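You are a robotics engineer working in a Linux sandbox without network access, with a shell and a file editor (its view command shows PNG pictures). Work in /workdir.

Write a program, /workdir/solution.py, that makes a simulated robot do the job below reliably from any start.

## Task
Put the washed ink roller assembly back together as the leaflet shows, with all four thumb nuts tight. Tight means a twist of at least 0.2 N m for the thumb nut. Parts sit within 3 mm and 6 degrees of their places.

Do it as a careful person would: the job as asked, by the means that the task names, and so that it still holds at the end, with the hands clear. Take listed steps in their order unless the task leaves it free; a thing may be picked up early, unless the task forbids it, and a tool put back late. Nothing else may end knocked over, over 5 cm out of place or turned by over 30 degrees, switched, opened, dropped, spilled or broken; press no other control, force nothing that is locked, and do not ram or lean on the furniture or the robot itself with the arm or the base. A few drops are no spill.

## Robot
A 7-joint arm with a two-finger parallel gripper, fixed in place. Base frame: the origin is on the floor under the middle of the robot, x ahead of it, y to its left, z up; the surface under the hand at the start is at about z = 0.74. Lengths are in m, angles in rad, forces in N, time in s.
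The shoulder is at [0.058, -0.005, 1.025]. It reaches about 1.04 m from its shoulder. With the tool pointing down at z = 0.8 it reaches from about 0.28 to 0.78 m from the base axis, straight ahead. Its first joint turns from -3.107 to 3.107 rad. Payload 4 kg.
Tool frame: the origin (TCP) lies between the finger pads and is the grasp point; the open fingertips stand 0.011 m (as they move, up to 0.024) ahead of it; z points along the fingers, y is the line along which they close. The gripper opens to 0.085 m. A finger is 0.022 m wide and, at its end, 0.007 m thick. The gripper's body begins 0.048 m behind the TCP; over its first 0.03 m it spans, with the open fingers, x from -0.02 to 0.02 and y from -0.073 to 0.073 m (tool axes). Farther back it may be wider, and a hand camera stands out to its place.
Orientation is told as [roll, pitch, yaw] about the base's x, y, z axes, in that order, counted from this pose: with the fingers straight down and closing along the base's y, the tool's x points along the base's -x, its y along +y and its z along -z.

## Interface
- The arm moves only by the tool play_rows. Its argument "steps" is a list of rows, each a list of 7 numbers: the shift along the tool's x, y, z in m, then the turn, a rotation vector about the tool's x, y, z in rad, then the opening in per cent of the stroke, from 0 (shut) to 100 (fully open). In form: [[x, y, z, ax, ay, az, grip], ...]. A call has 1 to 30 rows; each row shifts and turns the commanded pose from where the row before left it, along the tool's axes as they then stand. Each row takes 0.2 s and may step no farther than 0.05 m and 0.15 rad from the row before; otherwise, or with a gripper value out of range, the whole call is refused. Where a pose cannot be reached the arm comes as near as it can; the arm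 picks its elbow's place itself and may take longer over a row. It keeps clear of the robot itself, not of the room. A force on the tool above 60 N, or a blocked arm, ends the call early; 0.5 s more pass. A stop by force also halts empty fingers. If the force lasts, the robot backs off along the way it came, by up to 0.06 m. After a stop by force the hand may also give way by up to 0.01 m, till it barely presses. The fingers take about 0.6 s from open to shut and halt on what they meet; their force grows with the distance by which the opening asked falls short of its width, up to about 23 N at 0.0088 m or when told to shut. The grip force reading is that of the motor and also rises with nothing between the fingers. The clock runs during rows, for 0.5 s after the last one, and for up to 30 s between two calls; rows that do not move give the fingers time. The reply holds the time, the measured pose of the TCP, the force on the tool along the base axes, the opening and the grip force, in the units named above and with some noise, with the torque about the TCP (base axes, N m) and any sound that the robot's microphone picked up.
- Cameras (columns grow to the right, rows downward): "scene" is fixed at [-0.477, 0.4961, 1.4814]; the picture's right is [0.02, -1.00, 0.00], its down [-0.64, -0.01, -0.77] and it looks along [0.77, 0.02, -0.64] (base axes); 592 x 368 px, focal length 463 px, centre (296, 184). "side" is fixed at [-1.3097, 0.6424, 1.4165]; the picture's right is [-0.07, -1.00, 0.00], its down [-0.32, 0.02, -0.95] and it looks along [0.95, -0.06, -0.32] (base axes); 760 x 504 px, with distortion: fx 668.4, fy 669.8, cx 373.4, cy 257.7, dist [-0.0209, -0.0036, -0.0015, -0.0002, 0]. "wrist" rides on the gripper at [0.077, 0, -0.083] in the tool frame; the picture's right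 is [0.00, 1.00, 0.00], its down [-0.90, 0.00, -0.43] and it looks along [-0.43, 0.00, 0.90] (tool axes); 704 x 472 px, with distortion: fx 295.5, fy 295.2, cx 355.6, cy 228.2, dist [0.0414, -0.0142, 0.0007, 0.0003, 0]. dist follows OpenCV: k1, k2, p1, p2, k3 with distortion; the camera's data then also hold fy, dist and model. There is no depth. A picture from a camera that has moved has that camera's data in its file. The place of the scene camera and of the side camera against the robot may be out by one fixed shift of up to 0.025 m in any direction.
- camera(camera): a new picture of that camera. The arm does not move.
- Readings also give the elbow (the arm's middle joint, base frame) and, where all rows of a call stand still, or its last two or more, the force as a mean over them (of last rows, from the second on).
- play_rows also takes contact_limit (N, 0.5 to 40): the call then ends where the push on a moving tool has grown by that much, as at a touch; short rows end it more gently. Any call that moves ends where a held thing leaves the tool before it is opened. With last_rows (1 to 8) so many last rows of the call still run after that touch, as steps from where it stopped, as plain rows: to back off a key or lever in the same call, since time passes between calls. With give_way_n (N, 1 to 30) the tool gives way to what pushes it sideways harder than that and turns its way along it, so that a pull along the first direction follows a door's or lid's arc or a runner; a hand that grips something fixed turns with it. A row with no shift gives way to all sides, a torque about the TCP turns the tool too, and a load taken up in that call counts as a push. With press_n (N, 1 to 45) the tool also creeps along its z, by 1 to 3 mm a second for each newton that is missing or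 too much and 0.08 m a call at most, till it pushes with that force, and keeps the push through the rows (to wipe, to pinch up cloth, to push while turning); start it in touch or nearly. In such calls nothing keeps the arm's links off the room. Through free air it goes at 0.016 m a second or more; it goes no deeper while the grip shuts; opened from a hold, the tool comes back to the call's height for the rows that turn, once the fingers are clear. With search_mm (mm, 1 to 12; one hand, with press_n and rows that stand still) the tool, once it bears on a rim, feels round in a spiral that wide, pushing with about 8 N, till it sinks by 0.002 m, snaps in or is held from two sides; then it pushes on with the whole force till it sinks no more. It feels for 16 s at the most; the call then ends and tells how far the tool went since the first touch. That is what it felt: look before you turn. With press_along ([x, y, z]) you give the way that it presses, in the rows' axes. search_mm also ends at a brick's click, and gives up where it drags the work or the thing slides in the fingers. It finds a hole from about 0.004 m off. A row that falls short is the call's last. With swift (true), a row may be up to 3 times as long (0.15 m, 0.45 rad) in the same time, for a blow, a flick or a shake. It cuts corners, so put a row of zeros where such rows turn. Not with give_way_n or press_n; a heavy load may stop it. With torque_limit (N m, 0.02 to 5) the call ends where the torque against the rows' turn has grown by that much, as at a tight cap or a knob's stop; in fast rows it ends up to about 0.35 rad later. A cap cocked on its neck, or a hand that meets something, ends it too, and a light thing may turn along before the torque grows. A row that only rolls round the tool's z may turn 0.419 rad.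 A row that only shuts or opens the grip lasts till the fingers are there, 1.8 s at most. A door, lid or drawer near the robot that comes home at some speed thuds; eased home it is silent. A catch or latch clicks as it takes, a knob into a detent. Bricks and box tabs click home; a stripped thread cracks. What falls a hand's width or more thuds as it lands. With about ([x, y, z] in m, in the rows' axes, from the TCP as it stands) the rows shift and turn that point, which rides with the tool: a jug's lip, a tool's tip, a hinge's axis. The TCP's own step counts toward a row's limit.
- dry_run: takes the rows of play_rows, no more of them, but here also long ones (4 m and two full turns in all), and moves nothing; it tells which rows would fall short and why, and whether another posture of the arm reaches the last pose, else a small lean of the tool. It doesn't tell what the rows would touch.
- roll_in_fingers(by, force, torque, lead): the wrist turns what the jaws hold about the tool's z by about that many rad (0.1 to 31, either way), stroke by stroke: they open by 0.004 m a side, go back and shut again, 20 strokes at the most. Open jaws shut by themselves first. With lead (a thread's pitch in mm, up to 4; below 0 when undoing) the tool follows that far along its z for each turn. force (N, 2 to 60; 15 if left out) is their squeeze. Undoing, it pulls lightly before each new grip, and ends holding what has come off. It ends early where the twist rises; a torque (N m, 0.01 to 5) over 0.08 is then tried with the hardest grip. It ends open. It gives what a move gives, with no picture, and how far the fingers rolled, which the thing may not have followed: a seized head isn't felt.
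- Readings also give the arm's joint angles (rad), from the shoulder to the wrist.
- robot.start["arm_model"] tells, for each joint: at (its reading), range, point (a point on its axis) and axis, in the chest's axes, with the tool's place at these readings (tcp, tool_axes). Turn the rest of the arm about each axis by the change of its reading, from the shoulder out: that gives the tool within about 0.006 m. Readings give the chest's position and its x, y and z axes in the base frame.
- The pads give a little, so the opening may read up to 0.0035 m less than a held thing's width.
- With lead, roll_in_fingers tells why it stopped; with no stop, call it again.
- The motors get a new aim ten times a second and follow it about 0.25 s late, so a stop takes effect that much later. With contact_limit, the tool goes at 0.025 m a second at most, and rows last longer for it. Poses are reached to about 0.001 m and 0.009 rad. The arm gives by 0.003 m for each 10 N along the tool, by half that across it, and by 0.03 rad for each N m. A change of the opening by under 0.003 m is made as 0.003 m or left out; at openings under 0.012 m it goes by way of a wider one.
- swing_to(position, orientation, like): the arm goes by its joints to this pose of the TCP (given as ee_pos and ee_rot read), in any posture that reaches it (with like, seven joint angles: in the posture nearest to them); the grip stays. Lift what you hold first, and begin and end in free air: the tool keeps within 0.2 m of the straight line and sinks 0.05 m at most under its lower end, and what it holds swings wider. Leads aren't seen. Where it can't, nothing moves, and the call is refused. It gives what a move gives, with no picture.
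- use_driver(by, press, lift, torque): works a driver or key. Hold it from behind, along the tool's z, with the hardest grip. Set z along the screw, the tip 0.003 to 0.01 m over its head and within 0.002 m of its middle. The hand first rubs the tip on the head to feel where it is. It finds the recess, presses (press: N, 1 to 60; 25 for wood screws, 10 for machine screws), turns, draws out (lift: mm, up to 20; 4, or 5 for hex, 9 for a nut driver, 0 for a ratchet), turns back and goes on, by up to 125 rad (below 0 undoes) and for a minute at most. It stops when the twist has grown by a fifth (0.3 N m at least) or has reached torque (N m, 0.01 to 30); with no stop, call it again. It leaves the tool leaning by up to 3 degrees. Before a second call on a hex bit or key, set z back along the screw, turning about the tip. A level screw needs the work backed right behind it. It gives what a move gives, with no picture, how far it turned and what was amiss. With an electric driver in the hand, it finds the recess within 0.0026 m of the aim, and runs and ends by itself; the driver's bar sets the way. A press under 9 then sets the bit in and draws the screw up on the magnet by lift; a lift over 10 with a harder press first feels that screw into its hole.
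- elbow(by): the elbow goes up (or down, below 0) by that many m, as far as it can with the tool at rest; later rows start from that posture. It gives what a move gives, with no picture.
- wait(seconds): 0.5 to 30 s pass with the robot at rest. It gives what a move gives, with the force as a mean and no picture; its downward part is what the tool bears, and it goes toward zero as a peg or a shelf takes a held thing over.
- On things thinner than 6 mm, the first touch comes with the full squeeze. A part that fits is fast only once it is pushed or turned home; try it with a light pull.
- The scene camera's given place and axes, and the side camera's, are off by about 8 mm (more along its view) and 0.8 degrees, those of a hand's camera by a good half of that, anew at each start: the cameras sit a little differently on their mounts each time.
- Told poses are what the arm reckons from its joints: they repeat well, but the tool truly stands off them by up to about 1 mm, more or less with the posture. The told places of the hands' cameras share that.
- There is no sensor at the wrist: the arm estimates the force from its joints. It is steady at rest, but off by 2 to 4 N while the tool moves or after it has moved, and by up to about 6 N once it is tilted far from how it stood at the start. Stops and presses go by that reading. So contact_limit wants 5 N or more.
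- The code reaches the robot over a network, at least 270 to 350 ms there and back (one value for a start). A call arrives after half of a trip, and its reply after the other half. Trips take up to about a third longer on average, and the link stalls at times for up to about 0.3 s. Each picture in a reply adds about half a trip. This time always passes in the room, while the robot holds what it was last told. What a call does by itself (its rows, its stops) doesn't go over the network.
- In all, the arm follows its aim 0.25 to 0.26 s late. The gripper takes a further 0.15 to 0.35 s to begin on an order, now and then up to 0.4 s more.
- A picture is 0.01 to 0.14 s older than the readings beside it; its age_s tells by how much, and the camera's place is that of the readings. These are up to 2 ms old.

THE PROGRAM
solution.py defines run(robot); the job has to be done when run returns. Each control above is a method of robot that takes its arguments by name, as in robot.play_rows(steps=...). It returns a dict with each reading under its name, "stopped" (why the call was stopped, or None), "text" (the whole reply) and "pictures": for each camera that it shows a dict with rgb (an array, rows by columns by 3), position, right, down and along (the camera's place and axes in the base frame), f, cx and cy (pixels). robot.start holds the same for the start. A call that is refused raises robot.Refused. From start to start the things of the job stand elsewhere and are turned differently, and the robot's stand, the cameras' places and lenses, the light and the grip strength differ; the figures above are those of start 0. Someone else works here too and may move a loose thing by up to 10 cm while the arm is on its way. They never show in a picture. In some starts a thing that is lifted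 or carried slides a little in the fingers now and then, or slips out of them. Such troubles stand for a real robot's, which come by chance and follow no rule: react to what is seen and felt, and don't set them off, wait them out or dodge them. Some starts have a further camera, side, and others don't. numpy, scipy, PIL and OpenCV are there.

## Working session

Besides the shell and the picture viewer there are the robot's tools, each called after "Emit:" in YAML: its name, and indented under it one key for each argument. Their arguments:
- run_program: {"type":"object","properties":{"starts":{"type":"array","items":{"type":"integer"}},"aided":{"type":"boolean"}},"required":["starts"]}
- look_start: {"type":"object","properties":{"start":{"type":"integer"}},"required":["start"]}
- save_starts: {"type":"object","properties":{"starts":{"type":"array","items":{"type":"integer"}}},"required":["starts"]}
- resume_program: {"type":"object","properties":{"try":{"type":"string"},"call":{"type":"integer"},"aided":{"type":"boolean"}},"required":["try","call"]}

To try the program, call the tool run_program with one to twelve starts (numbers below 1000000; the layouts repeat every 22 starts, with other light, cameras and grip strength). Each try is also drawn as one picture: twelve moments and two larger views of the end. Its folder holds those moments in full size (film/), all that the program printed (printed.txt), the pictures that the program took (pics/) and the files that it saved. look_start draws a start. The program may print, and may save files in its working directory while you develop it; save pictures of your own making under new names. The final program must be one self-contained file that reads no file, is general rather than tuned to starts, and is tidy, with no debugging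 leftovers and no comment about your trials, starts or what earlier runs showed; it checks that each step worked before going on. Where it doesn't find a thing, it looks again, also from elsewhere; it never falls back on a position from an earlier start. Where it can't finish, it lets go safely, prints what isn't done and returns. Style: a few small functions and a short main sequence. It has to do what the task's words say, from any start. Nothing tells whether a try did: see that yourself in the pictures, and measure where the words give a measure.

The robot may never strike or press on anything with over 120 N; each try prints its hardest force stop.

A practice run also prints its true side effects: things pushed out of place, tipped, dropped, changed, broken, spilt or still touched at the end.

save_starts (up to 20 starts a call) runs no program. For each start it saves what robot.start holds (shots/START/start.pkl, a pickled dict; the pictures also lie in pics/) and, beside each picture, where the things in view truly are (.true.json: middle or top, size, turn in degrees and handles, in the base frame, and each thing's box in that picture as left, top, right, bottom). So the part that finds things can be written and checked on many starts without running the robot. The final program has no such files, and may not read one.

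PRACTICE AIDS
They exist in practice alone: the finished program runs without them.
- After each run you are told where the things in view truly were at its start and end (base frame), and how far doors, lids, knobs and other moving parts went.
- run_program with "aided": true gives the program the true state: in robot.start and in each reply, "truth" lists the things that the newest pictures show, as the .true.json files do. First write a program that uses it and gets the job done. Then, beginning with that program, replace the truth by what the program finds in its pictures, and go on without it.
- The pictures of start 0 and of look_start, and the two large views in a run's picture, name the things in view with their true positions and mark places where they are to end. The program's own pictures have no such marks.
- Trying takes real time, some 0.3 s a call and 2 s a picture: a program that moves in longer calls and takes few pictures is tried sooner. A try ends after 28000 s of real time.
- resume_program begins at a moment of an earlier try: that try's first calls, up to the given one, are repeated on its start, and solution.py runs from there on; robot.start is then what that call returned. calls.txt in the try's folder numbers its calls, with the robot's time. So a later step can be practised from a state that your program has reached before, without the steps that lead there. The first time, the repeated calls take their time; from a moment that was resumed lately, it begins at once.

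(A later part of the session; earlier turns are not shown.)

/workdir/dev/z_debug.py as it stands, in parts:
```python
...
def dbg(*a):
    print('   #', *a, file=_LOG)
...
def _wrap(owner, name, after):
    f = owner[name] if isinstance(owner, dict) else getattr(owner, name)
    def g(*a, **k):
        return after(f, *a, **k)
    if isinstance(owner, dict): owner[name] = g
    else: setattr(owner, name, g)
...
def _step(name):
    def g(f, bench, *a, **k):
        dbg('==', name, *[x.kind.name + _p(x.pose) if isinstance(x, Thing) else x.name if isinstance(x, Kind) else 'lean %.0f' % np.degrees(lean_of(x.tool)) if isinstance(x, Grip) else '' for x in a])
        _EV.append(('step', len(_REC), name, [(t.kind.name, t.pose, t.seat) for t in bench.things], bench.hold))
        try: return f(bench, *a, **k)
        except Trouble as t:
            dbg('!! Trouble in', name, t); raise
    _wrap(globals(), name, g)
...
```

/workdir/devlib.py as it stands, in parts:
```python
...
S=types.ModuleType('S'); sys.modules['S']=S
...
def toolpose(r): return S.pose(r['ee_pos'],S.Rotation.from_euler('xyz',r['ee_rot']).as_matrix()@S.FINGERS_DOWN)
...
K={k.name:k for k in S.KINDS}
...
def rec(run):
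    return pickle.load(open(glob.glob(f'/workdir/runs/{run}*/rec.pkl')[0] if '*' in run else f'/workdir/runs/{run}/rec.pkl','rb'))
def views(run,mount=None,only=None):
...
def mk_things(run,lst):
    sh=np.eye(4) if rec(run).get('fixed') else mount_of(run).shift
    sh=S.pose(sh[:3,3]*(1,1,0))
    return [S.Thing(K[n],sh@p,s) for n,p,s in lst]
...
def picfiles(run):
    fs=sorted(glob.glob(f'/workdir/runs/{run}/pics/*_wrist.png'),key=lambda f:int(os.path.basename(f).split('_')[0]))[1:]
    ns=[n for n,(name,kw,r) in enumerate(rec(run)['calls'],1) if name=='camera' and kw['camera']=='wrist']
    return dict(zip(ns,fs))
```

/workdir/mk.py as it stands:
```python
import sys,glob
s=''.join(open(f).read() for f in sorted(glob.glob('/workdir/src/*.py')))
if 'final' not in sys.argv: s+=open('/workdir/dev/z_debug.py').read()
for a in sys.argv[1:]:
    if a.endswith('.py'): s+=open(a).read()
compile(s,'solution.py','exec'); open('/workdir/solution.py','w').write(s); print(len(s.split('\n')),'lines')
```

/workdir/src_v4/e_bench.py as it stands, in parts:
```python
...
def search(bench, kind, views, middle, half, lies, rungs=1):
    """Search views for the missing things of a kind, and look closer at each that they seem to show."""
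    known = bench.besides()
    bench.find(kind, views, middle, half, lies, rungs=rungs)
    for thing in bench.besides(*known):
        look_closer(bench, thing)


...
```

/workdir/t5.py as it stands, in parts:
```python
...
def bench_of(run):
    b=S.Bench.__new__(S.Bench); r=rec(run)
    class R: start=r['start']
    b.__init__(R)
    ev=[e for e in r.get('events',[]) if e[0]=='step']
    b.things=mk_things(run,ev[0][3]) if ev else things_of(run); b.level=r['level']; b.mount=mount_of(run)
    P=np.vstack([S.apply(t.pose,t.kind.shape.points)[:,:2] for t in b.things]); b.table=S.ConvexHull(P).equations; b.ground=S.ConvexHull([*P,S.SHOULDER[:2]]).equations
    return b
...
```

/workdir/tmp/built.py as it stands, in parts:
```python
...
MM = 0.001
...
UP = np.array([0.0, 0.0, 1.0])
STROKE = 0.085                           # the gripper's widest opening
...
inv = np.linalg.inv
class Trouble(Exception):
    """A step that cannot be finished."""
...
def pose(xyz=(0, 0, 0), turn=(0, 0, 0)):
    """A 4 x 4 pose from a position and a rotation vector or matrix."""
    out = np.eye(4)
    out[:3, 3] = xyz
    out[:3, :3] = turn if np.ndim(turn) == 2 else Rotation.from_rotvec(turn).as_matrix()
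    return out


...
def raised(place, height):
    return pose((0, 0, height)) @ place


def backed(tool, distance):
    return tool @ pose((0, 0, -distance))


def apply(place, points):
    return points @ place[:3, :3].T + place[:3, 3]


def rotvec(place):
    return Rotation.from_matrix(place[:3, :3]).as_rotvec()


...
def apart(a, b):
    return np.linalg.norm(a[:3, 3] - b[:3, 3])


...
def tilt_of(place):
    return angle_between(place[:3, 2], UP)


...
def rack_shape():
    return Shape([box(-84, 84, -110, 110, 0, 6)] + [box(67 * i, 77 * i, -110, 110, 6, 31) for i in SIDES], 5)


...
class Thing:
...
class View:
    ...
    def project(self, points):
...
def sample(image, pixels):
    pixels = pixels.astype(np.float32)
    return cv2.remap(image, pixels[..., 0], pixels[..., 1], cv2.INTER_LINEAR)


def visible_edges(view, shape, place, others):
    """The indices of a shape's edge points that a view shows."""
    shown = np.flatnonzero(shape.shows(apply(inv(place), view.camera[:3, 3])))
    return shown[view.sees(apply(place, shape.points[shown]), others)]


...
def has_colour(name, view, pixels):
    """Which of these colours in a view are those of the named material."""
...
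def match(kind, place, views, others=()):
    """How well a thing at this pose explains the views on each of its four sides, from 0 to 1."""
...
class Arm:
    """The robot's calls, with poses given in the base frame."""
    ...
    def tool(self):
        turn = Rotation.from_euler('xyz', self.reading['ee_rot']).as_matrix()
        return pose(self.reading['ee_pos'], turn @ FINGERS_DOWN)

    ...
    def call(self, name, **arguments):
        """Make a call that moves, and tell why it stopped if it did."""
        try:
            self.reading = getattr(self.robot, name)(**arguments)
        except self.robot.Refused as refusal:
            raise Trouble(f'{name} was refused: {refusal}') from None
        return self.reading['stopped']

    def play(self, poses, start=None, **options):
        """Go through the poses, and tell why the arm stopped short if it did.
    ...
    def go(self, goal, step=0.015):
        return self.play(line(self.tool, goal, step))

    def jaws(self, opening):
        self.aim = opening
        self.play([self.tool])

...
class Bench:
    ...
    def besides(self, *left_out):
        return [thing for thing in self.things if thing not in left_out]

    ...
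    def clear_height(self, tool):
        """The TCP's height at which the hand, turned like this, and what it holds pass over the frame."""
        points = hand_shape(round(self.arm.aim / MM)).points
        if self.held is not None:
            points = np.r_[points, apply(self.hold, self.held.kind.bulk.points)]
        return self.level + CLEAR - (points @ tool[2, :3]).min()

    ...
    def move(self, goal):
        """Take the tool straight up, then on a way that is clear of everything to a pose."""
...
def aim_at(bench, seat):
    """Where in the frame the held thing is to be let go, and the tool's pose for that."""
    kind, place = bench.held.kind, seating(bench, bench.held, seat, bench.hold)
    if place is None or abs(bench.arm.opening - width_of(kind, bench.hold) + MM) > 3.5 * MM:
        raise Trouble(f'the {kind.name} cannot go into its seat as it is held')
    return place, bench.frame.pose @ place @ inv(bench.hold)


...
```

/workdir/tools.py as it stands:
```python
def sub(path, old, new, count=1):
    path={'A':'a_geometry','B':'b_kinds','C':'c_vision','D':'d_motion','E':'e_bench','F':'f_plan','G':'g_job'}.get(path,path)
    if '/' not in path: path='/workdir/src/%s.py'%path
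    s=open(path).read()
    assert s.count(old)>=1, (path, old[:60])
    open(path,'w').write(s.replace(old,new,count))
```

```bash
cd /workdir; python - <<'E'
from tools import sub
sub('G',"        arm.play(back[1:], back[0])\n","        arm.play(back[1:], back[0])\n        if apart(arm.tool, back[-1]) > 2 * MM:\n            arm.go(back[-1])\n")
E
cat > t33.py <<'E'
from t5 import *
import matplotlib
E
cat > t33.py <<'E'
from t5 import *
runs=[f.split('/')[1] for f in sorted(glob.glob('runs/0[12][90]*/rec.pkl')) if f[5:8] in('019','020')]
D={}
for run in runs:
    b=bench_of(run); first=[e for e in rec(run)['events'] if e[0]=='step'][0][1]; V=list(views(run,only=set(range(first+1))).values())
    for t in b.things:
        if t.kind.colour!='warm': continue
        sh=t.kind.shape
        for v in V:
            i=S.visible_edges(v,sh,t.pose,b.besides(t))
            if len(i)<8: continue
            inner=sh.points[i]-.0015*(sh.face_a[i]+sh.face_b[i]); px=S.sample(v.image,v.project(S.apply(t.pose,inner))[None])[0]
            s=px/v.white+1e-3; D.setdefault((run,t.kind.name),[]).append(np.c_[s/s.sum(1,keepdims=True),s.mean(1)])
pickle.dump(D,open('tmp/col.pkl','wb'))
for name in ('thumb nut','bronze bearing','copper roller','rack'):
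    rows=[]
    for run in runs:
        X=np.vstack(D[run,name]); X=X[X[:,0]-X[:,2]>.1]; hue=(X[:,1]-X[:,2])/(X[:,0]-X[:,2])
        rows.append([*np.percentile(hue,(10,50,90)),*np.percentile(X[:,0]-X[:,2],(10,50,90)),np.median(X[:,3])])
    rows=np.array(rows); print(name,'\n min',rows.min(0).round(2),'\n med',np.median(rows,0).round(2),'\n max',rows.max(0).round(2))
E
python t33.py
```

```text
thumb nut 
 min [0.63 0.67 0.7  0.16 0.25 0.36 0.42] 
 med [0.65 0.68 0.74 0.19 0.29 0.37 0.48] 
 max [0.66 0.69 0.88 0.23 0.32 0.4  0.56]
bronze bearing 
 min [0.5  0.56 0.59 0.13 0.21 0.3  0.4 ] 
 med [0.52 0.57 0.62 0.15 0.24 0.32 0.45] 
 max [0.54 0.59 0.68 0.17 0.27 0.35 0.47]
copper roller 
 min [0.32 0.36 0.38 0.24 0.29 0.34 0.35] 
 med [0.34 0.36 0.39 0.27 0.32 0.4  0.4 ] 
 max [0.34 0.37 0.39 0.3  0.34 0.45 0.43]
rack 
 min [0.47 0.5  0.53 0.12 0.17 0.22 0.52] 
 med [0.49 0.51 0.54 0.14 0.18 0.23 0.55] 
 max [0.5  0.52 0.54 0.15 0.19 0.25 0.6 ]
```

```bash
cd /workdir; python - <<'E'
from tools import sub
sub('C','''    return {'any': light > 0, 'green': green - red > 0.04, 'blue': blue - red > 0.12, 'warm': red - blue > 0.1,
            'grey': plain & (light > 0.35), 'dark': (light < 0.65) & (np.ptp(shares, axis=-1) < 0.03 + 0.15 * light)}[name]
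''','''    warm, yellow = red - blue > 0.1, (green - blue) / np.maximum(red - blue, 0.1)
    return {'any': light > 0, 'green': green - red > 0.04, 'blue': blue - red > 0.12, 'wood': warm,
            'copper': warm & (yellow < 0.44), 'bronze': warm & (yellow > 0.53), 'brass': warm & (yellow > 0.6),
            'grey': plain & (light > 0.35),
            'dark': (light < 0.65) & (np.ptp(shares, axis=-1) < 0.03 + 0.15 * light)}[name]
''')
sub('B',"rack_shape(), 'warm'","rack_shape(), 'wood'")
sub('B',"6, 'warm', 4)","6, 'bronze', 4)")
sub('B',"15, 'warm', 1","15, 'copper', 1")
sub('B',"6), 'warm', 1.5","6), 'brass', 1.5")
E
cat > t34.py <<'E'
from t5 import *
runs=[f.split('/')[1] for f in sorted(glob.glob('runs/0*/rec.pkl')) if f[5:8] in('017','018','019','020')][int(sys.argv[1])::2]
def frac(name,t,v,others):
    sh=t.kind.shape; i=S.visible_edges(v,sh,t.pose,others)
    if len(i)<20: return None
    inner=sh.points[i]-.0015*(sh.face_a[i]+sh.face_b[i]); px=S.sample(v.image,v.project(S.apply(t.pose,inner))[None])[0]
    return S.has_colour(name,v,px).mean()
D={}
for run in runs:
    R=rec(run); P=picfiles(run)
    for e in R['events']:
        if e[0]=='checked' and e[2]>=0:
            n=max(k for k in P if k<=e[1]); T=mk_things(run,e[3]); t=T[e[2]]; tag='seat'
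        elif e[0]=='step' and e[2]=='pick':
            ns=[k for k in P if k>e[1]]
            if not ns: continue
            n=ns[0]; T=mk_things(run,e[3]); tool=toolpose(R['calls'][n-2][2]) if not isinstance(R['calls'][n-2][2],str) and 'ee_pos' in R['calls'][n-2][2] else None
            if tool is None: continue
            t=min(T[3:],key=lambda t:S.apart(t.pose,S.backed(tool,-.065))); tag='pick'
        elif e[0]=='held':
            n=max(k for k in P if k<=e[1]); T=[]; t=S.Thing(K[e[2]],None); tag='held'
        else: continue
        if t.kind.colour not in('brass','bronze','copper'): continue
        v=views(run,only={n})[n]
        if tag=='held': t.pose=v.tool@e[4]
        o=[x for x in T if x is not t]; a=frac('wood',t,v,o)
        if a is None or a<.3: continue
        D.setdefault((t.kind.name,tag),[]).append((round(frac(t.kind.colour,t,v,o),2),round(a,2),run[4:],n))
for k in sorted(D):
    X=sorted(D[k]); print(k,len(X),'median %.2f'%np.median([x[0] for x in X]),[(float(a),float(b),c,d) for a,b,c,d in X[:3]])
E
(python t34.py 0 > tmp/q1.txt 2>&1 & python t34.py 1 > tmp/q2.txt 2>&1; wait); cat tmp/q1.txt tmp/q2.txt | sort | cut -c1-220
```

```text
('bronze bearing', 'held') 62 median 1.00 [(0.81, 1.0, 'start63', 48), (0.92, 1.0, 'start61', 72), (0.94, 1.0, 'start108', 59)]
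('bronze bearing', 'held') 90 median 0.99 [(0.66, 1.0, 'start60', 844), (0.76, 1.0, 'start107', 71), (0.77, 0.78, 'start60', 210)]
('bronze bearing', 'pick') 111 median 0.92 [(0.65, 0.84, 'start109', 69), (0.65, 0.93, 'start65', 68), (0.67, 1.0, 'start76', 43)]
('bronze bearing', 'pick') 73 median 0.92 [(0.26, 0.35, 'start0', 46), (0.56, 0.99, 'start108', 66), (0.59, 1.0, 'start75', 68)]
('bronze bearing', 'seat') 56 median 0.91 [(0.78, 0.86, 'start109', 103), (0.79, 0.82, 'start109', 54), (0.8, 0.87, 'start65', 54)]
('bronze bearing', 'seat') 59 median 0.92 [(0.79, 0.89, 'start100', 113), (0.81, 0.91, 'start75', 78), (0.82, 0.91, 'start63', 78)]
('copper roller', 'held') 10 median 0.70 [(0.67, 0.68, 'start111', 149), (0.67, 0.69, 'start105', 148), (0.67, 0.7, 'start76', 144)]
('copper roller', 'held') 11 median 0.72 [(0.69, 0.69, 'start104', 204), (0.7, 0.7, 'start67', 170), (0.7, 0.71, 'start106', 165)]
('copper roller', 'pick') 11 median 0.74 [(0.0, 0.39, 'start3', 244), (0.73, 0.75, 'start76', 139), (0.74, 0.74, 'start69', 161)]
('copper roller', 'pick') 11 median 0.75 [(0.74, 0.74, 'start104', 198), (0.74, 0.74, 'start52', 182), (0.74, 0.75, 'start75', 145)]
('copper roller', 'seat') 10 median 0.78 [(0.75, 0.78, 'start76', 149), (0.76, 0.77, 'start49', 180), (0.76, 0.78, 'start105', 153)]
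('copper roller', 'seat') 11 median 0.79 [(0.75, 0.79, 'start106', 170), (0.76, 0.78, 'start108', 150), (0.78, 0.78, 'start67', 175)]
('thumb nut', 'held') 43 median 1.00 [(0.81, 0.81, 'start102', 522), (0.92, 1.0, 'start104', 264), (0.97, 1.0, 'start102', 204)]
('thumb nut', 'held') 47 median 1.00 [(0.46, 0.46, 'start73', 631), (0.93, 1.0, 'start103', 611), (0.94, 1.0, 'start73', 204)]
('thumb nut', 'pick') 55 median 1.00 [(0.72, 0.72, 'start103', 175), (0.85, 0.85, 'start109', 603), (0.94, 1.0, 'start76', 282)]
('thumb nut', 'pick') 61 median 1.00 [(0.63, 0.63, 'start104', 471), (0.63, 0.63, 'start59', 307), (0.72, 0.81, 'start2', 111)]
('thumb nut', 'seat') 81 median 1.00 [(0.38, 0.38, 'start108', 457), (0.46, 0.46, 'start108', 487), (0.49, 0.49, 'start102', 528)]
('thumb nut', 'seat') 86 median 1.00 [(0.93, 0.94, 'start111', 191), (0.94, 1.0, 'start101', 630), (0.94, 1.0, 'start105', 402)]
```

```bash
cd /workdir; cat > t35.py <<'E'
from t5 import *
import re
runs=[f.split('/')[1] for f in sorted(glob.glob('runs/0*/rec.pkl')) if f[5:8] in('019','020')][int(sys.argv[1])::2]
for run in runs:
    R=rec(run); P=picfiles(run); n=0; last=None; seen=[]
    for l in open(f'runs/{run}/trace.txt'):
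        if l[0].isdigit(): n=int(l.split()[0])
        if '== look_closer' in l: n0=n; last=l
        m=re.search(r'# closer (.*?) \(([-\d.]+) ([-\d.]+) ([-\d.]+) y',l)
        if not m: continue
        k=K[m[1]]; p=np.array([float(m[i]) for i in (2,3,4)])
        ev=[e for e in R['events'] if e[0] in('step','checked') and e[1]>=n]
        if not ev: continue
        T=mk_things(run,ev[0][3]); c=[t for t in T if t.kind is k and np.linalg.norm(t.pose[:3,3]-p)<.002]
        if not c: continue
        t=c[0]; V=list(views(run,only={i for i in P if n0<i<=n}).values()); o=[x for x in T if x is not t]
        tr=re.search(r'TRUE base\[(.*?)\]',l); err=np.linalg.norm([float(x) for x in tr[1].split()]) if tr else -1
        print(run[4:],n,k.name[:6],'%.2f'%S.match(k,t.pose,V,o),'tilt%.0f'%np.degrees(S.tilt_of(t.pose)),'z%.0f'%(1000*(S.apply(t.pose,k.bulk.middle)[2]-R['level'])),'err%.0f'%err,flush=True)
E
(python t35.py 0 > tmp/q1.txt 2>&1 & python t35.py 1 > tmp/q2.txt 2>&1; wait); cat tmp/q1.txt tmp/q2.txt | sort -k4,4n | awk '$4<0.56' | head -50 | paste - - | column -t; cat tmp/q1.txt tmp/q2.txt | awk '$4>=0.56{n[$3]++; s[$3]+=$4} END{for(k in n) print k,n[k],s[k]/n[k]}'
```

```text
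bronze 52 0.643846
drip 5 0
thumb 25 0.6796
nylon 4 0.59
keeper 8 0.77375bash: column: command not found
```

```bash
cd /workdir; cat tmp/q1.txt tmp/q2.txt | sed 's/drip p/pan/; s/thumb  /nut /' | awk '$4<0.56' | sort -k4,4n | head -50 | paste - -;  cat tmp/q1.txt tmp/q2.txt | grep -i "drip\|rubb\|copp"
```

```text
start100 365 nut 0.00 tilt68 z15 err-1	start100 645 nut 0.00 tilt66 z17 err-1
start63 373 nylon  0.44 tilt90 z11 err499	start59 177 nylon  0.51 tilt90 z10 err1
start101 129 nylon  0.52 tilt0 z17 err-1	start62 65 bronze 0.53 tilt0 z31 err1
start52 69 drip p 0.70 tilt0 z27 err1
start56 51 drip p 0.64 tilt0 z7 err1
start100 50 drip p 0.72 tilt0 z7 err-1
start106 47 drip p 0.62 tilt0 z7 err-1
start49 53 drip p 0.73 tilt0 z21 err1
```

```bash
cd /workdir; python - <<'E'
from tools import sub
sub('G',"    for _ in range(8):\n        try:","    for _ in range(10):\n        try:")
E
cat > dev/x_drop4.py <<'E'

_DROP = {}
class _Stop(Exception): pass
def _fit3(f, bench, kind, seat):
    if 'rng' not in _DROP:
        rng = _DROP['rng'] = np.random.default_rng(int(bench.mount.told[0, 2] * 1e7) % 1000003)
        _DROP['n'] = -1
        _DROP['steps'] = {int(rng.choice([0, 1, 2, 3, 4, 5, 6])), int(rng.integers(5, 12)), int(rng.integers(12, 14))}
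        dbg('forced drops at', _DROP['steps'])
    _DROP['n'] += 1; _DROP['armed'] = _DROP['n'] in _DROP['steps']; _DROP['bad'] = 0
    if _DROP['n'] > max(_DROP['steps']): raise Trouble('EXPERIMENT DONE')
    return f(bench, kind, seat)
_wrap(globals(), 'fit_part', _fit3)
def _take4(f, bench, kind, seat):
    try: return f(bench, kind, seat)
    except Trouble as t:
        _DROP['bad'] += 2 if 'was found' in str(t) else 'reached' in str(t) or 'needs' in str(t)
        if _DROP['bad'] >= 2: raise _Stop(str(t))
        raise
_wrap(globals(), 'take', _take4)
def _fit4(f, bench, kind, seat):
    try: return f(bench, kind, seat)
    except _Stop as s: raise Trouble(f'GAVE UP: {s}')
_wrap(globals(), 'fit_part', _fit4)
def tighten(bench, nut): pass
_step('drag')
def _line3(f, bench, seat):
    if _DROP['armed']:
        _DROP['armed'] = False
        _, tool = aim_at(bench, seat); arm = bench.arm
        play = Arm.play
        def cut(s, poses, *a, **k):
            Arm.play = play
            xy = np.array([p[:2, 3] for p in poses]); d = np.linalg.norm(xy - xy[-1], axis=1)
            n = int(np.argmax(d <= _DROP['rng'].uniform(0.06, 0.2))) + 1
            poses = poses[:n + 1] + poses[n + 1:n + 2] * 1
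            m = max(len(poses) - 28, 0)
            if m: play(s, poses[:m]); poses = poses[m:]
            steps = [inv(a) @ b for a, b in zip([s.tool] + poses, poses)]
            rows = [[float(v) for v in (*st[:3, 3], *rotvec(st), 0 if i < len(steps) - 4 or i < 3 else 100 * (s.opening + 0.012) / STROKE)] for i, st in enumerate(steps)]
            s.call('play_rows', steps=rows); s.jaws(0); dbg('FORCED DROP', bench.held.kind.name)
        Arm.play = cut
        try: bench.move(raised(tool, bench.clear_height(tool) - tool[2, 3]))
        finally: Arm.play = play
    return f(bench, seat)
_wrap(globals(), 'line_up', _line3)
E
python mk.py dev/x_drop4.py
```

```text
1757 lines
```

Emit:
run_program:
  starts: [46,52,54,56,58,60,61,62,63,65]
  aided: true

```text
start 46: the program ran to its end; ended at 641 s after 260 calls; force stops 0; side effects: none; picture: runs/021_start46/film.png
truly, at the start (base frame, m): roller frame middle [0.42, 0.506, 0.789], turned -137.0 degrees; drip pan middle [0.334, 0.336, 0.748], turned -105.0 degrees; bronze bearing middle [0.252, 0.521, 0.758], turned 134.0 degrees; bronze bearing middle [0.115, 0.599, 0.758], turned 90.0 degrees; nylon bearing middle [0.281, 0.449, 0.758], turned 101.0 degrees; nylon bearing middle [0.287, 0.708, 0.758], turned 118.0 degrees; bronze bearing middle [0.095, 0.545, 0.758], turned -32.0 degrees; bronze bearing middle [0.237, 0.386, 0.758], turned -115.0 degrees; rubber roller middle [0.548, 0.251, 0.769], turned -31.0 degrees; copper roller middle [0.586, 0.316, 0.769], turned -31.0 degrees; rubber roller middle [0.509, 0.187, 0.769], turned -31.0 degrees; keeper bar middle [0.263, 0.793, 0.745], turned 147.0 degrees; keeper bar middle [0.002, 0.757, 0.745], turned 112.0 degrees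; thumb nut middle [0.173, 0.616, 0.747], turned -95.0 degrees; thumb nut middle [0.099, 0.659, 0.747], turned 166.0 degrees; thumb nut middle [0.544, 0.45, 0.747], turned 123.0 degrees
truly, at the end (base frame, m): roller frame middle [0.42, 0.506, 0.789], turned -137.0 degrees; drip pan middle [0.42, 0.506, 0.762], turned -138.0 degrees; bronze bearing middle [0.387, 0.436, 0.799], turned -137.0 degrees; bronze bearing middle [0.493, 0.535, 0.799], turned -137.0 degrees; nylon bearing middle [0.368, 0.457, 0.799], turned -137.0 degrees; nylon bearing middle [0.473, 0.555, 0.799], turned -137.0 degrees; bronze bearing middle [0.453, 0.577, 0.799], turned 43.0 degrees; bronze bearing middle [0.348, 0.479, 0.799], turned -137.0 degrees; rubber roller middle [0.441, 0.486, 0.792], turned 43.0 degrees; copper roller middle [0.421, 0.506, 0.81], turned 43.0 degrees; rubber roller middle [0.4, 0.527, 0.792], turned 43.0 degrees; keeper bar middle [0.367, 0.457, 0.822], turned -137.0 degrees; keeper bar middle [0.473, 0.555, 0.822], turned -137.0 degrees; thumb nut middle [0.33, 0.498, 0.84], turned -85.0 degrees; thumb nut middle [0.099, 0.659, 0.747], turned 166.0 degrees; thumb nut middle [0.406, 0.416, 0.84], turned 81.0 degrees
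the arm stopped on its way: None; trying again
the thumb nut slipped out of the fingers; trying again
Stopped, as EXPERIMENT DONE. Not fitted: thumb nut, thumb nut.
things 19 clock 641 cpu 58 rss 439

start 52: the program ran to its end; ended at 1705 s after 619 calls; force stops 0; side effects: none; picture: runs/021_start52/film.png
truly, at the start (base frame, m): roller frame middle [0.42, 0.36, 0.789], turned -48.0 degrees; drip pan middle [0.229, 0.287, 0.748], turned 138.0 degrees; bronze bearing middle [0.303, 0.472, 0.758], turned -56.0 degrees; bronze bearing middle [0.025, 0.583, 0.758], turned 129.0 degrees; nylon bearing middle [0.134, 0.37, 0.758], turned -75.0 degrees; nylon bearing middle [-0.043, 0.572, 0.758], turned -51.0 degrees; bronze bearing middle [0.092, 0.541, 0.758], turned -1.0 degrees; bronze bearing middle [0.041, 0.518, 0.758], turned -122.0 degrees; rubber roller middle [0.522, 0.11, 0.769], turned -28.0 degrees; copper roller middle [0.557, 0.176, 0.769], turned -28.0 degrees; rubber roller middle [0.486, 0.044, 0.769], turned -28.0 degrees; keeper bar middle [0.206, 0.586, 0.745], turned -30.0 degrees; keeper bar middle [0.297, 0.737, 0.745], turned 6.0 degrees; thumb nut middle [0.254, 0.45, 0.747], turned -146.0 degrees; thumb nut middle [0.208, 0.399, 0.747], turned -159.0 degrees; thumb nut middle [0.629, -0.094, 0.747], turned -14.0 degrees
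truly, at the end (base frame, m): roller frame middle [0.42, 0.36, 0.789], turned -48.0 degrees; drip pan middle [0.421, 0.36, 0.762], turned 132.0 degrees; bronze bearing middle [0.394, 0.433, 0.799], turned 132.0 degrees; bronze bearing middle [0.35, 0.394, 0.799], turned 132.0 degrees; nylon bearing middle [0.469, 0.307, 0.799], turned -48.0 degrees; nylon bearing middle [0.372, 0.413, 0.799], turned -48.0 degrees; bronze bearing middle [0.491, 0.326, 0.799], turned -48.0 degrees; bronze bearing middle [0.447, 0.287, 0.799], turned 132.0 degrees; rubber roller middle [0.442, 0.381, 0.792], turned 132.0 degrees; copper roller middle [0.558, 0.177, 0.769], turned -28.0 degrees; rubber roller middle [0.451, 0.227, 0.758], turned 44.0 degrees; keeper bar middle [0.206, 0.586, 0.745], turned -30.0 degrees; keeper bar middle [0.297, 0.737, 0.745], turned 6.0 degrees; thumb nut middle [0.254, 0.45, 0.747], turned -146.0 degrees; thumb nut middle [0.208, 0.399, 0.747], turned -159.0 degrees; thumb nut middle [0.629, -0.094, 0.747], turned -14.0 degrees
the bronze bearing slipped out of the fingers; trying again
the bronze bearing slipped out of the fingers; trying again
the rubber roller slipped out of the fingers; trying again
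no rubber roller can be held as its seat needs; trying again
Stopped, as GAVE UP: no rubber roller can be held as its seat needs. Not fitted: rubber roller, copper roller, keeper bar, keeper bar, thumb nut, thumb nut, thumb nut, thumb nut.
things 16 clock 1705 cpu 251 rss 449

start 54: the program ran to its end; ended at 954 s after 358 calls; force stops 0; side effects: none; picture: runs/021_start54/film.png
truly, at the start (base frame, m): roller frame middle [0.547, 0.063, 0.789], turned 174.0 degrees; drip pan middle [0.382, 0.117, 0.748], turned 104.0 degrees; bronze bearing middle [0.601, 0.295, 0.758], turned -88.0 degrees; bronze bearing middle [0.649, 0.351, 0.758], turned 53.0 degrees; nylon bearing middle [0.526, 0.236, 0.758], turned -40.0 degrees; nylon bearing middle [0.431, 0.299, 0.758], turned 5.0 degrees; bronze bearing middle [0.582, 0.381, 0.758], turned -51.0 degrees; bronze bearing middle [0.413, 0.371, 0.758], turned -111.0 degrees; rubber roller middle [0.529, -0.138, 0.769], turned -83.0 degrees; copper roller middle [0.604, -0.129, 0.769], turned -83.0 degrees; rubber roller middle [0.455, -0.146, 0.769], turned -83.0 degrees; keeper bar middle [0.763, 0.393, 0.745], turned 90.0 degrees; keeper bar middle [0.413, 0.504, 0.745], turned 110.0 degrees; thumb nut middle [0.374, 0.299, 0.747], turned -79.0 degrees; thumb nut middle [0.48, 0.361, 0.747], turned 34.0 degrees; thumb nut middle [0.368, -0.167, 0.747], turned -89.0 degrees
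truly, at the end (base frame, m): roller frame middle [0.547, 0.063, 0.789], turned 174.0 degrees; drip pan middle [0.548, 0.064, 0.762], turned -6.0 degrees; bronze bearing middle [0.472, 0.042, 0.799], turned -6.0 degrees; bronze bearing middle [0.479, 0.099, 0.799], turned 174.0 degrees; nylon bearing middle [0.476, 0.071, 0.799], turned -6.0 degrees; nylon bearing middle [0.618, 0.055, 0.799], turned -6.0 degrees; bronze bearing middle [0.616, 0.026, 0.799], turned -6.0 degrees; bronze bearing middle [0.622, 0.083, 0.799], turned -6.0 degrees; rubber roller middle [0.545, 0.034, 0.792], turned -6.0 degrees; copper roller middle [0.548, 0.064, 0.81], turned -6.0 degrees; rubber roller middle [0.551, 0.091, 0.792], turned -6.0 degrees; keeper bar middle [0.476, 0.072, 0.822], turned 174.0 degrees; keeper bar middle [0.619, 0.054, 0.822], turned 174.0 degrees; thumb nut middle [0.374, 0.299, 0.747], turned -79.0 degrees; thumb nut middle [0.48, 0.361, 0.747], turned 34.0 degrees; thumb nut middle [0.469, 0.015, 0.84], turned 150.0 degrees
the arm stopped on its way: None; trying again
the nylon bearing slipped out of the fingers; trying again
the thumb nut slipped out of the fingers; trying again
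Stopped, as EXPERIMENT DONE. Not fitted: thumb nut, thumb nut, thumb nut.
things 19 clock 953 cpu 98 rss 438

start 56: the program ran to its end; ended at 703 s after 259 calls; force stops 0; side effects: none; picture: runs/021_start56/film.png
truly, at the start (base frame, m): roller frame middle [0.397, 0.475, 0.789], turned -43.0 degrees; drip pan middle [0.245, 0.428, 0.748], turned -59.0 degrees; bronze bearing middle [0.351, 0.315, 0.758], turned 72.0 degrees; bronze bearing middle [0.016, 0.748, 0.758], turned 7.0 degrees; nylon bearing middle [0.334, 0.71, 0.758], turned 102.0 degrees; nylon bearing middle [0.014, 0.684, 0.758], turned -166.0 degrees; bronze bearing middle [0.171, 0.477, 0.758], turned -65.0 degrees; bronze bearing middle [0.075, 0.655, 0.758], turned -164.0 degrees; rubber roller middle [0.546, 0.301, 0.769], turned -47.0 degrees; copper roller middle [0.601, 0.352, 0.769], turned -47.0 degrees; rubber roller middle [0.491, 0.25, 0.769], turned -47.0 degrees; keeper bar middle [0.198, 0.608, 0.745], turned 45.0 degrees; keeper bar middle [0.268, 0.649, 0.745], turned 81.0 degrees; thumb nut middle [0.155, 0.542, 0.747], turned -141.0 degrees; thumb nut middle [0.053, 0.566, 0.747], turned 69.0 degrees; thumb nut middle [0.452, 0.157, 0.747], turned 67.0 degrees
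truly, at the end (base frame, m): roller frame middle [0.397, 0.475, 0.789], turned -43.0 degrees; drip pan middle [0.397, 0.476, 0.762], turned -43.0 degrees; bronze bearing middle [0.47, 0.448, 0.799], turned 138.0 degrees; bronze bearing middle [0.325, 0.503, 0.799], turned -43.0 degrees; nylon bearing middle [0.45, 0.427, 0.799], turned 138.0 degrees; nylon bearing middle [0.344, 0.524, 0.799], turned 138.0 degrees; bronze bearing middle [0.431, 0.405, 0.799], turned -43.0 degrees; bronze bearing middle [0.364, 0.545, 0.799], turned 138.0 degrees; rubber roller middle [0.418, 0.497, 0.792], turned 138.0 degrees; copper roller middle [0.398, 0.475, 0.81], turned 137.0 degrees; rubber roller middle [0.378, 0.454, 0.792], turned 137.0 degrees; keeper bar middle [0.345, 0.525, 0.822], turned -42.0 degrees; keeper bar middle [0.451, 0.427, 0.822], turned 138.0 degrees; thumb nut middle [0.161, 0.73, 0.752], turned -42.0 degrees; thumb nut middle [0.053, 0.566, 0.747], turned 69.0 degrees; thumb nut middle [0.488, 0.468, 0.84], turned 90.0 degrees
the bronze bearing slipped out of the fingers; trying again
the nylon bearing slipped out of the fingers; trying again
the thumb nut slipped out of the fingers; trying again
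Stopped, as EXPERIMENT DONE. Not fitted: thumb nut, thumb nut, thumb nut.
things 18 clock 703 cpu 124 rss 446

start 58: the program ran to its end; ended at 811 s after 305 calls; force stops 0; side effects: none; picture: runs/021_start58/film.png
truly, at the start (base frame, m): roller frame middle [0.589, 0.232, 0.789], turned -46.0 degrees; drip pan middle [0.504, 0.082, 0.748], turned 71.0 degrees; bronze bearing middle [0.437, 0.322, 0.758], turned 40.0 degrees; bronze bearing middle [0.42, 0.169, 0.758], turned 157.0 degrees; nylon bearing middle [0.394, 0.304, 0.758], turned 48.0 degrees; nylon bearing middle [0.295, 0.303, 0.758], turned 157.0 degrees; bronze bearing middle [0.501, 0.377, 0.758], turned 114.0 degrees; bronze bearing middle [0.443, 0.426, 0.758], turned 144.0 degrees; rubber roller middle [0.716, 0.031, 0.769], turned -41.0 degrees; copper roller middle [0.766, 0.088, 0.769], turned -41.0 degrees; rubber roller middle [0.667, -0.025, 0.769], turned -41.0 degrees; keeper bar middle [0.223, 0.611, 0.745], turned 5.0 degrees; keeper bar middle [0.512, 0.591, 0.745], turned 142.0 degrees; thumb nut middle [0.306, 0.426, 0.747], turned -150.0 degrees; thumb nut middle [0.358, 0.475, 0.747], turned 169.0 degrees; thumb nut middle [0.83, -0.104, 0.747], turned 160.0 degrees
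truly, at the end (base frame, m): roller frame middle [0.589, 0.232, 0.789], turned -46.0 degrees; drip pan middle [0.59, 0.232, 0.762], turned -46.0 degrees; bronze bearing middle [0.56, 0.304, 0.799], turned -46.0 degrees; bronze bearing middle [0.618, 0.16, 0.799], turned 135.0 degrees; nylon bearing middle [0.539, 0.284, 0.799], turned 134.0 degrees; nylon bearing middle [0.639, 0.18, 0.799], turned 134.0 degrees; bronze bearing middle [0.518, 0.263, 0.799], turned 135.0 degrees; bronze bearing middle [0.659, 0.2, 0.799], turned 134.0 degrees; rubber roller middle [0.569, 0.211, 0.792], turned -45.0 degrees; copper roller middle [0.589, 0.231, 0.81], turned -46.0 degrees; rubber roller middle [0.61, 0.251, 0.792], turned -46.0 degrees; keeper bar middle [0.639, 0.179, 0.822], turned -46.0 degrees; keeper bar middle [0.539, 0.284, 0.822], turned 134.0 degrees; thumb nut middle [0.306, 0.426, 0.747], turned -150.0 degrees; thumb nut middle [0.579, 0.322, 0.84], turned 156.0 degrees; thumb nut middle [0.83, -0.104, 0.747], turned 160.0 degrees
the bronze bearing slipped out of the fingers; trying again
the keeper bar slipped out of the fingers; trying again
the thumb nut slipped out of the fingers; trying again
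Stopped, as EXPERIMENT DONE. Not fitted: thumb nut, thumb nut.
things 19 clock 811 cpu 90 rss 440

start 60: the program ran to its end; ended at 1417 s after 502 calls; force stops 0; side effects: none; picture: runs/021_start60/film.png
truly, at the start (base frame, m): roller frame middle [0.419, 0.42, 0.789], turned -45.0 degrees; drip pan middle [0.311, 0.274, 0.748], turned 104.0 degrees; bronze bearing middle [0.151, 0.452, 0.758], turned -22.0 degrees; bronze bearing middle [0.27, 0.527, 0.758], turned -158.0 degrees; nylon bearing middle [0.032, 0.761, 0.758], turned 33.0 degrees; nylon bearing middle [0.038, 0.626, 0.758], turned 90.0 degrees; bronze bearing middle [0.058, 0.556, 0.758], turned -96.0 degrees; bronze bearing middle [0.193, 0.64, 0.758], turned 166.0 degrees; rubber roller middle [0.52, 0.186, 0.769], turned -57.0 degrees; copper roller middle [0.583, 0.227, 0.769], turned -57.0 degrees; rubber roller middle [0.457, 0.146, 0.769], turned -57.0 degrees; keeper bar middle [0.235, 0.561, 0.745], turned -47.0 degrees; keeper bar middle [0.179, 0.396, 0.745], turned 123.0 degrees; thumb nut middle [0.251, 0.76, 0.747], turned 77.0 degrees; thumb nut middle [0.314, 0.718, 0.747], turned -105.0 degrees; thumb nut middle [0.44, 0.043, 0.747], turned 90.0 degrees
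truly, at the end (base frame, m): roller frame middle [0.419, 0.42, 0.789], turned -45.0 degrees; drip pan middle [0.418, 0.42, 0.762], turned 135.0 degrees; bronze bearing middle [0.389, 0.492, 0.799], turned -45.0 degrees; bronze bearing middle [0.347, 0.451, 0.799], turned 135.0 degrees; nylon bearing middle [0.368, 0.472, 0.799], turned -46.0 degrees; nylon bearing middle [0.469, 0.369, 0.799], turned 135.0 degrees; bronze bearing middle [0.49, 0.39, 0.799], turned -45.0 degrees; bronze bearing middle [0.449, 0.349, 0.799], turned 135.0 degrees; rubber roller middle [0.398, 0.401, 0.792], turned 135.0 degrees; copper roller middle [0.419, 0.421, 0.81], turned 135.0 degrees; rubber roller middle [0.439, 0.441, 0.792], turned 135.0 degrees; keeper bar middle [0.369, 0.472, 0.822], turned -45.0 degrees; keeper bar middle [0.47, 0.37, 0.822], turned 135.0 degrees; thumb nut middle [0.251, 0.76, 0.747], turned 77.0 degrees; thumb nut middle [0.329, 0.432, 0.84], turned 158.0 degrees; thumb nut middle [0.44, 0.043, 0.747], turned 90.0 degrees
the bronze bearing slipped out of the fingers; trying again
the nylon bearing slipped out of the fingers; trying again
the keeper bar slipped out of the fingers; trying again
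the keeper bar slipped out of the fingers; trying again
the thumb nut slipped out of the fingers; trying again
the thumb nut is not where it was; trying again
the thumb nut is not where it was; trying again
Stopped, as EXPERIMENT DONE. Not fitted: thumb nut, thumb nut, thumb nut.
things 19 clock 1417 cpu 289 rss 476

start 61: the program ran to its end; ended at 964 s after 378 calls; force stops 0; side effects: none; picture: runs/021_start61/film.png
truly, at the start (base frame, m): roller frame middle [0.414, 0.389, 0.789], turned -31.0 degrees; drip pan middle [0.364, 0.203, 0.748], turned 125.0 degrees; bronze bearing middle [0.307, 0.306, 0.758], turned 27.0 degrees; bronze bearing middle [0.212, 0.512, 0.758], turned 116.0 degrees; nylon bearing middle [0.188, 0.6, 0.758], turned -40.0 degrees; nylon bearing middle [0.28, 0.596, 0.758], turned -40.0 degrees; bronze bearing middle [0.267, 0.455, 0.758], turned -109.0 degrees; bronze bearing middle [0.104, 0.448, 0.758], turned -134.0 degrees; rubber roller middle [0.594, 0.17, 0.769], turned -57.0 degrees; copper roller middle [0.657, 0.21, 0.769], turned -57.0 degrees; rubber roller middle [0.531, 0.13, 0.769], turned -57.0 degrees; keeper bar middle [0.317, 0.552, 0.745], turned 153.0 degrees; keeper bar middle [0.284, 0.726, 0.745], turned -146.0 degrees; thumb nut middle [0.109, 0.527, 0.747], turned -99.0 degrees; thumb nut middle [0.122, 0.784, 0.747], turned -138.0 degrees; thumb nut middle [0.661, -0.028, 0.747], turned -147.0 degrees
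truly, at the end (base frame, m): roller frame middle [0.414, 0.389, 0.789], turned -31.0 degrees; drip pan middle [0.414, 0.39, 0.762], turned 148.0 degrees; bronze bearing middle [0.337, 0.401, 0.799], turned -31.0 degrees; bronze bearing middle [0.461, 0.328, 0.799], turned 149.0 degrees; nylon bearing middle [0.476, 0.353, 0.799], turned -30.0 degrees; nylon bearing middle [0.352, 0.426, 0.799], turned -31.0 degrees; bronze bearing middle [0.367, 0.451, 0.799], turned -31.0 degrees; bronze bearing middle [0.491, 0.378, 0.799], turned 149.0 degrees; rubber roller middle [0.4, 0.364, 0.792], turned -31.0 degrees; copper roller middle [0.414, 0.39, 0.81], turned -30.0 degrees; rubber roller middle [0.429, 0.415, 0.792], turned -31.0 degrees; keeper bar middle [0.352, 0.427, 0.822], turned 149.0 degrees; keeper bar middle [0.476, 0.353, 0.822], turned 150.0 degrees; thumb nut middle [0.324, 0.378, 0.84], turned -110.0 degrees; thumb nut middle [0.122, 0.784, 0.747], turned -138.0 degrees; thumb nut middle [0.661, -0.028, 0.747], turned -147.0 degrees
the arm stopped on its way: None; trying again
the rubber roller slipped out of the fingers; trying again
the thumb nut slipped out of the fingers; trying again
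Stopped, as EXPERIMENT DONE. Not fitted: thumb nut, thumb nut.
things 19 clock 964 cpu 92 rss 419

start 62: the program ran to its end; ended at 861 s after 345 calls; force stops 0; side effects: none; picture: runs/021_start62/film.png
truly, at the start (base frame, m): roller frame middle [0.468, 0.355, 0.789], turned -45.0 degrees; drip pan middle [0.405, 0.19, 0.748], turned -82.0 degrees; bronze bearing middle [0.209, 0.399, 0.758], turned 1.0 degrees; bronze bearing middle [0.305, 0.458, 0.758], turned 127.0 degrees; nylon bearing middle [0.275, 0.622, 0.758], turned -135.0 degrees; nylon bearing middle [0.547, 0.44, 0.758], turned 148.0 degrees; bronze bearing middle [0.257, 0.512, 0.758], turned 86.0 degrees; bronze bearing middle [0.412, 0.512, 0.758], turned 69.0 degrees; rubber roller middle [0.62, 0.154, 0.769], turned -52.0 degrees; copper roller middle [0.679, 0.2, 0.769], turned -52.0 degrees; rubber roller middle [0.561, 0.108, 0.769], turned -52.0 degrees; keeper bar middle [0.401, 0.726, 0.745], turned 103.0 degrees; keeper bar middle [0.07, 0.643, 0.745], turned 144.0 degrees; thumb nut middle [0.185, 0.528, 0.747], turned 92.0 degrees; thumb nut middle [0.098, 0.584, 0.747], turned -127.0 degrees; thumb nut middle [0.52, 0.038, 0.747], turned -7.0 degrees
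truly, at the end (base frame, m): roller frame middle [0.468, 0.355, 0.789], turned -45.0 degrees; drip pan middle [0.467, 0.355, 0.762], turned 135.0 degrees; bronze bearing middle [0.438, 0.427, 0.799], turned -45.0 degrees; bronze bearing middle [0.397, 0.386, 0.799], turned -45.0 degrees; nylon bearing middle [0.417, 0.406, 0.799], turned 135.0 degrees; nylon bearing middle [0.519, 0.304, 0.799], turned 135.0 degrees; bronze bearing middle [0.498, 0.284, 0.799], turned 135.0 degrees; bronze bearing middle [0.539, 0.325, 0.799], turned 135.0 degrees; rubber roller middle [0.489, 0.376, 0.792], turned -45.0 degrees; copper roller middle [0.467, 0.355, 0.81], turned -45.0 degrees; rubber roller middle [0.448, 0.335, 0.792], turned -45.0 degrees; keeper bar middle [0.519, 0.305, 0.822], turned 135.0 degrees; keeper bar middle [0.417, 0.405, 0.822], turned 134.0 degrees; thumb nut middle [0.185, 0.528, 0.747], turned 92.0 degrees; thumb nut middle [0.098, 0.584, 0.747], turned -127.0 degrees; thumb nut middle [0.479, 0.265, 0.84], turned 22.0 degrees
the bronze bearing slipped out of the fingers; trying again
the bronze bearing could not be gripped; trying again
the nylon bearing slipped out of the fingers; trying again
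the thumb nut slipped out of the fingers; trying again
Stopped, as EXPERIMENT DONE. Not fitted: thumb nut, thumb nut.
things 19 clock 861 cpu 88 rss 445

start 63: the program ran to its end; ended at 768 s after 281 calls; force stops 0; side effects: none; picture: runs/021_start63/film.png
truly, at the start (base frame, m): roller frame middle [0.391, 0.459, 0.789], turned 64.0 degrees; drip pan middle [0.147, 0.445, 0.748], turned 116.0 degrees; bronze bearing middle [0.187, 0.6, 0.758], turned -119.0 degrees; bronze bearing middle [0.128, 0.746, 0.758], turned 108.0 degrees; nylon bearing middle [0.193, 0.533, 0.758], turned 10.0 degrees; nylon bearing middle [0.019, 0.644, 0.758], turned -92.0 degrees; bronze bearing middle [0.123, 0.659, 0.758], turned -65.0 degrees; bronze bearing middle [0.234, 0.617, 0.758], turned 106.0 degrees; rubber roller middle [0.499, 0.265, 0.769], turned -40.0 degrees; copper roller middle [0.548, 0.322, 0.769], turned -40.0 degrees; rubber roller middle [0.451, 0.207, 0.769], turned -40.0 degrees; keeper bar middle [-0.067, 0.735, 0.745], turned -3.0 degrees; keeper bar middle [0.269, 0.695, 0.745], turned 18.0 degrees; thumb nut middle [0.32, 0.786, 0.747], turned -135.0 degrees; thumb nut middle [0.314, 0.591, 0.747], turned 169.0 degrees; thumb nut middle [0.755, 0.16, 0.747], turned 155.0 degrees
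truly, at the end (base frame, m): roller frame middle [0.391, 0.459, 0.789], turned 64.0 degrees; drip pan middle [0.39, 0.459, 0.762], turned 63.0 degrees; bronze bearing middle [0.333, 0.407, 0.799], turned 63.0 degrees; bronze bearing middle [0.397, 0.537, 0.799], turned 64.0 degrees; nylon bearing middle [0.359, 0.394, 0.799], turned -116.0 degrees; nylon bearing middle [0.423, 0.523, 0.799], turned 64.0 degrees; bronze bearing middle [0.449, 0.511, 0.799], turned -116.0 degrees; bronze bearing middle [0.385, 0.381, 0.799], turned 64.0 degrees; rubber roller middle [0.417, 0.446, 0.792], turned 64.0 degrees; copper roller middle [0.391, 0.459, 0.81], turned 64.0 degrees; rubber roller middle [0.365, 0.472, 0.792], turned 63.0 degrees; keeper bar middle [0.424, 0.524, 0.822], turned -116.0 degrees; keeper bar middle [0.36, 0.395, 0.822], turned -116.0 degrees; thumb nut middle [0.32, 0.786, 0.747], turned -135.0 degrees; thumb nut middle [0.168, 0.432, 0.752], turned -155.0 degrees; thumb nut middle [0.755, 0.16, 0.747], turned 155.0 degrees
the drip pan slipped out of the fingers; trying again
the keeper bar slipped out of the fingers; trying again
the thumb nut slipped out of the fingers; trying again
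the thumb nut could not be gripped; trying again
Stopped, as EXPERIMENT DONE. Not fitted: thumb nut, thumb nut, thumb nut.
things 18 clock 768 cpu 108 rss 419

start 65: the program ran to its end; ended at 1006 s after 379 calls; force stops 0; side effects: none; picture: runs/021_start65/film.png
truly, at the start (base frame, m): roller frame middle [0.463, 0.394, 0.789], turned -38.0 degrees; drip pan middle [0.295, 0.338, 0.748], turned -52.0 degrees; bronze bearing middle [0.375, 0.246, 0.758], turned 11.0 degrees; bronze bearing middle [0.098, 0.634, 0.758], turned 5.0 degrees; nylon bearing middle [0.3, 0.555, 0.758], turned 116.0 degrees; nylon bearing middle [0.395, 0.578, 0.758], turned 158.0 degrees; bronze bearing middle [0.571, 0.474, 0.758], turned -50.0 degrees; bronze bearing middle [0.468, 0.599, 0.758], turned -118.0 degrees; rubber roller middle [0.639, 0.2, 0.769], turned -53.0 degrees; copper roller middle [0.699, 0.245, 0.769], turned -53.0 degrees; rubber roller middle [0.579, 0.155, 0.769], turned -53.0 degrees; keeper bar middle [0.366, 0.698, 0.745], turned 115.0 degrees; keeper bar middle [0.197, 0.487, 0.745], turned -124.0 degrees; thumb nut middle [0.257, 0.779, 0.747], turned -32.0 degrees; thumb nut middle [0.135, 0.584, 0.747], turned -155.0 degrees; thumb nut middle [0.723, 0.082, 0.747], turned 54.0 degrees
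truly, at the end (base frame, m): roller frame middle [0.463, 0.394, 0.789], turned -38.0 degrees; drip pan middle [0.462, 0.394, 0.762], turned 141.0 degrees; bronze bearing middle [0.424, 0.461, 0.799], turned 142.0 degrees; bronze bearing middle [0.537, 0.373, 0.799], turned -38.0 degrees; nylon bearing middle [0.52, 0.35, 0.799], turned -38.0 degrees; nylon bearing middle [0.406, 0.439, 0.799], turned 142.0 degrees; bronze bearing middle [0.388, 0.416, 0.799], turned -38.0 degrees; bronze bearing middle [0.501, 0.327, 0.799], turned -38.0 degrees; rubber roller middle [0.445, 0.372, 0.792], turned -38.0 degrees; copper roller middle [0.463, 0.394, 0.81], turned -38.0 degrees; rubber roller middle [0.48, 0.418, 0.792], turned -38.0 degrees; keeper bar middle [0.52, 0.35, 0.822], turned 142.0 degrees; keeper bar middle [0.405, 0.438, 0.822], turned 142.0 degrees; thumb nut middle [0.257, 0.779, 0.747], turned -32.0 degrees; thumb nut middle [0.371, 0.394, 0.84], turned 75.0 degrees; thumb nut middle [0.723, 0.082, 0.747], turned 54.0 degrees
the bronze bearing could not be gripped; trying again
the bronze bearing slipped out of the fingers; trying again
the nylon bearing slipped out of the fingers; trying again
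the thumb nut slipped out of the fingers; trying again
Stopped, as EXPERIMENT DONE. Not fitted: thumb nut, thumb nut, thumb nut.
things 19 clock 1006 cpu 157 rss 446
```

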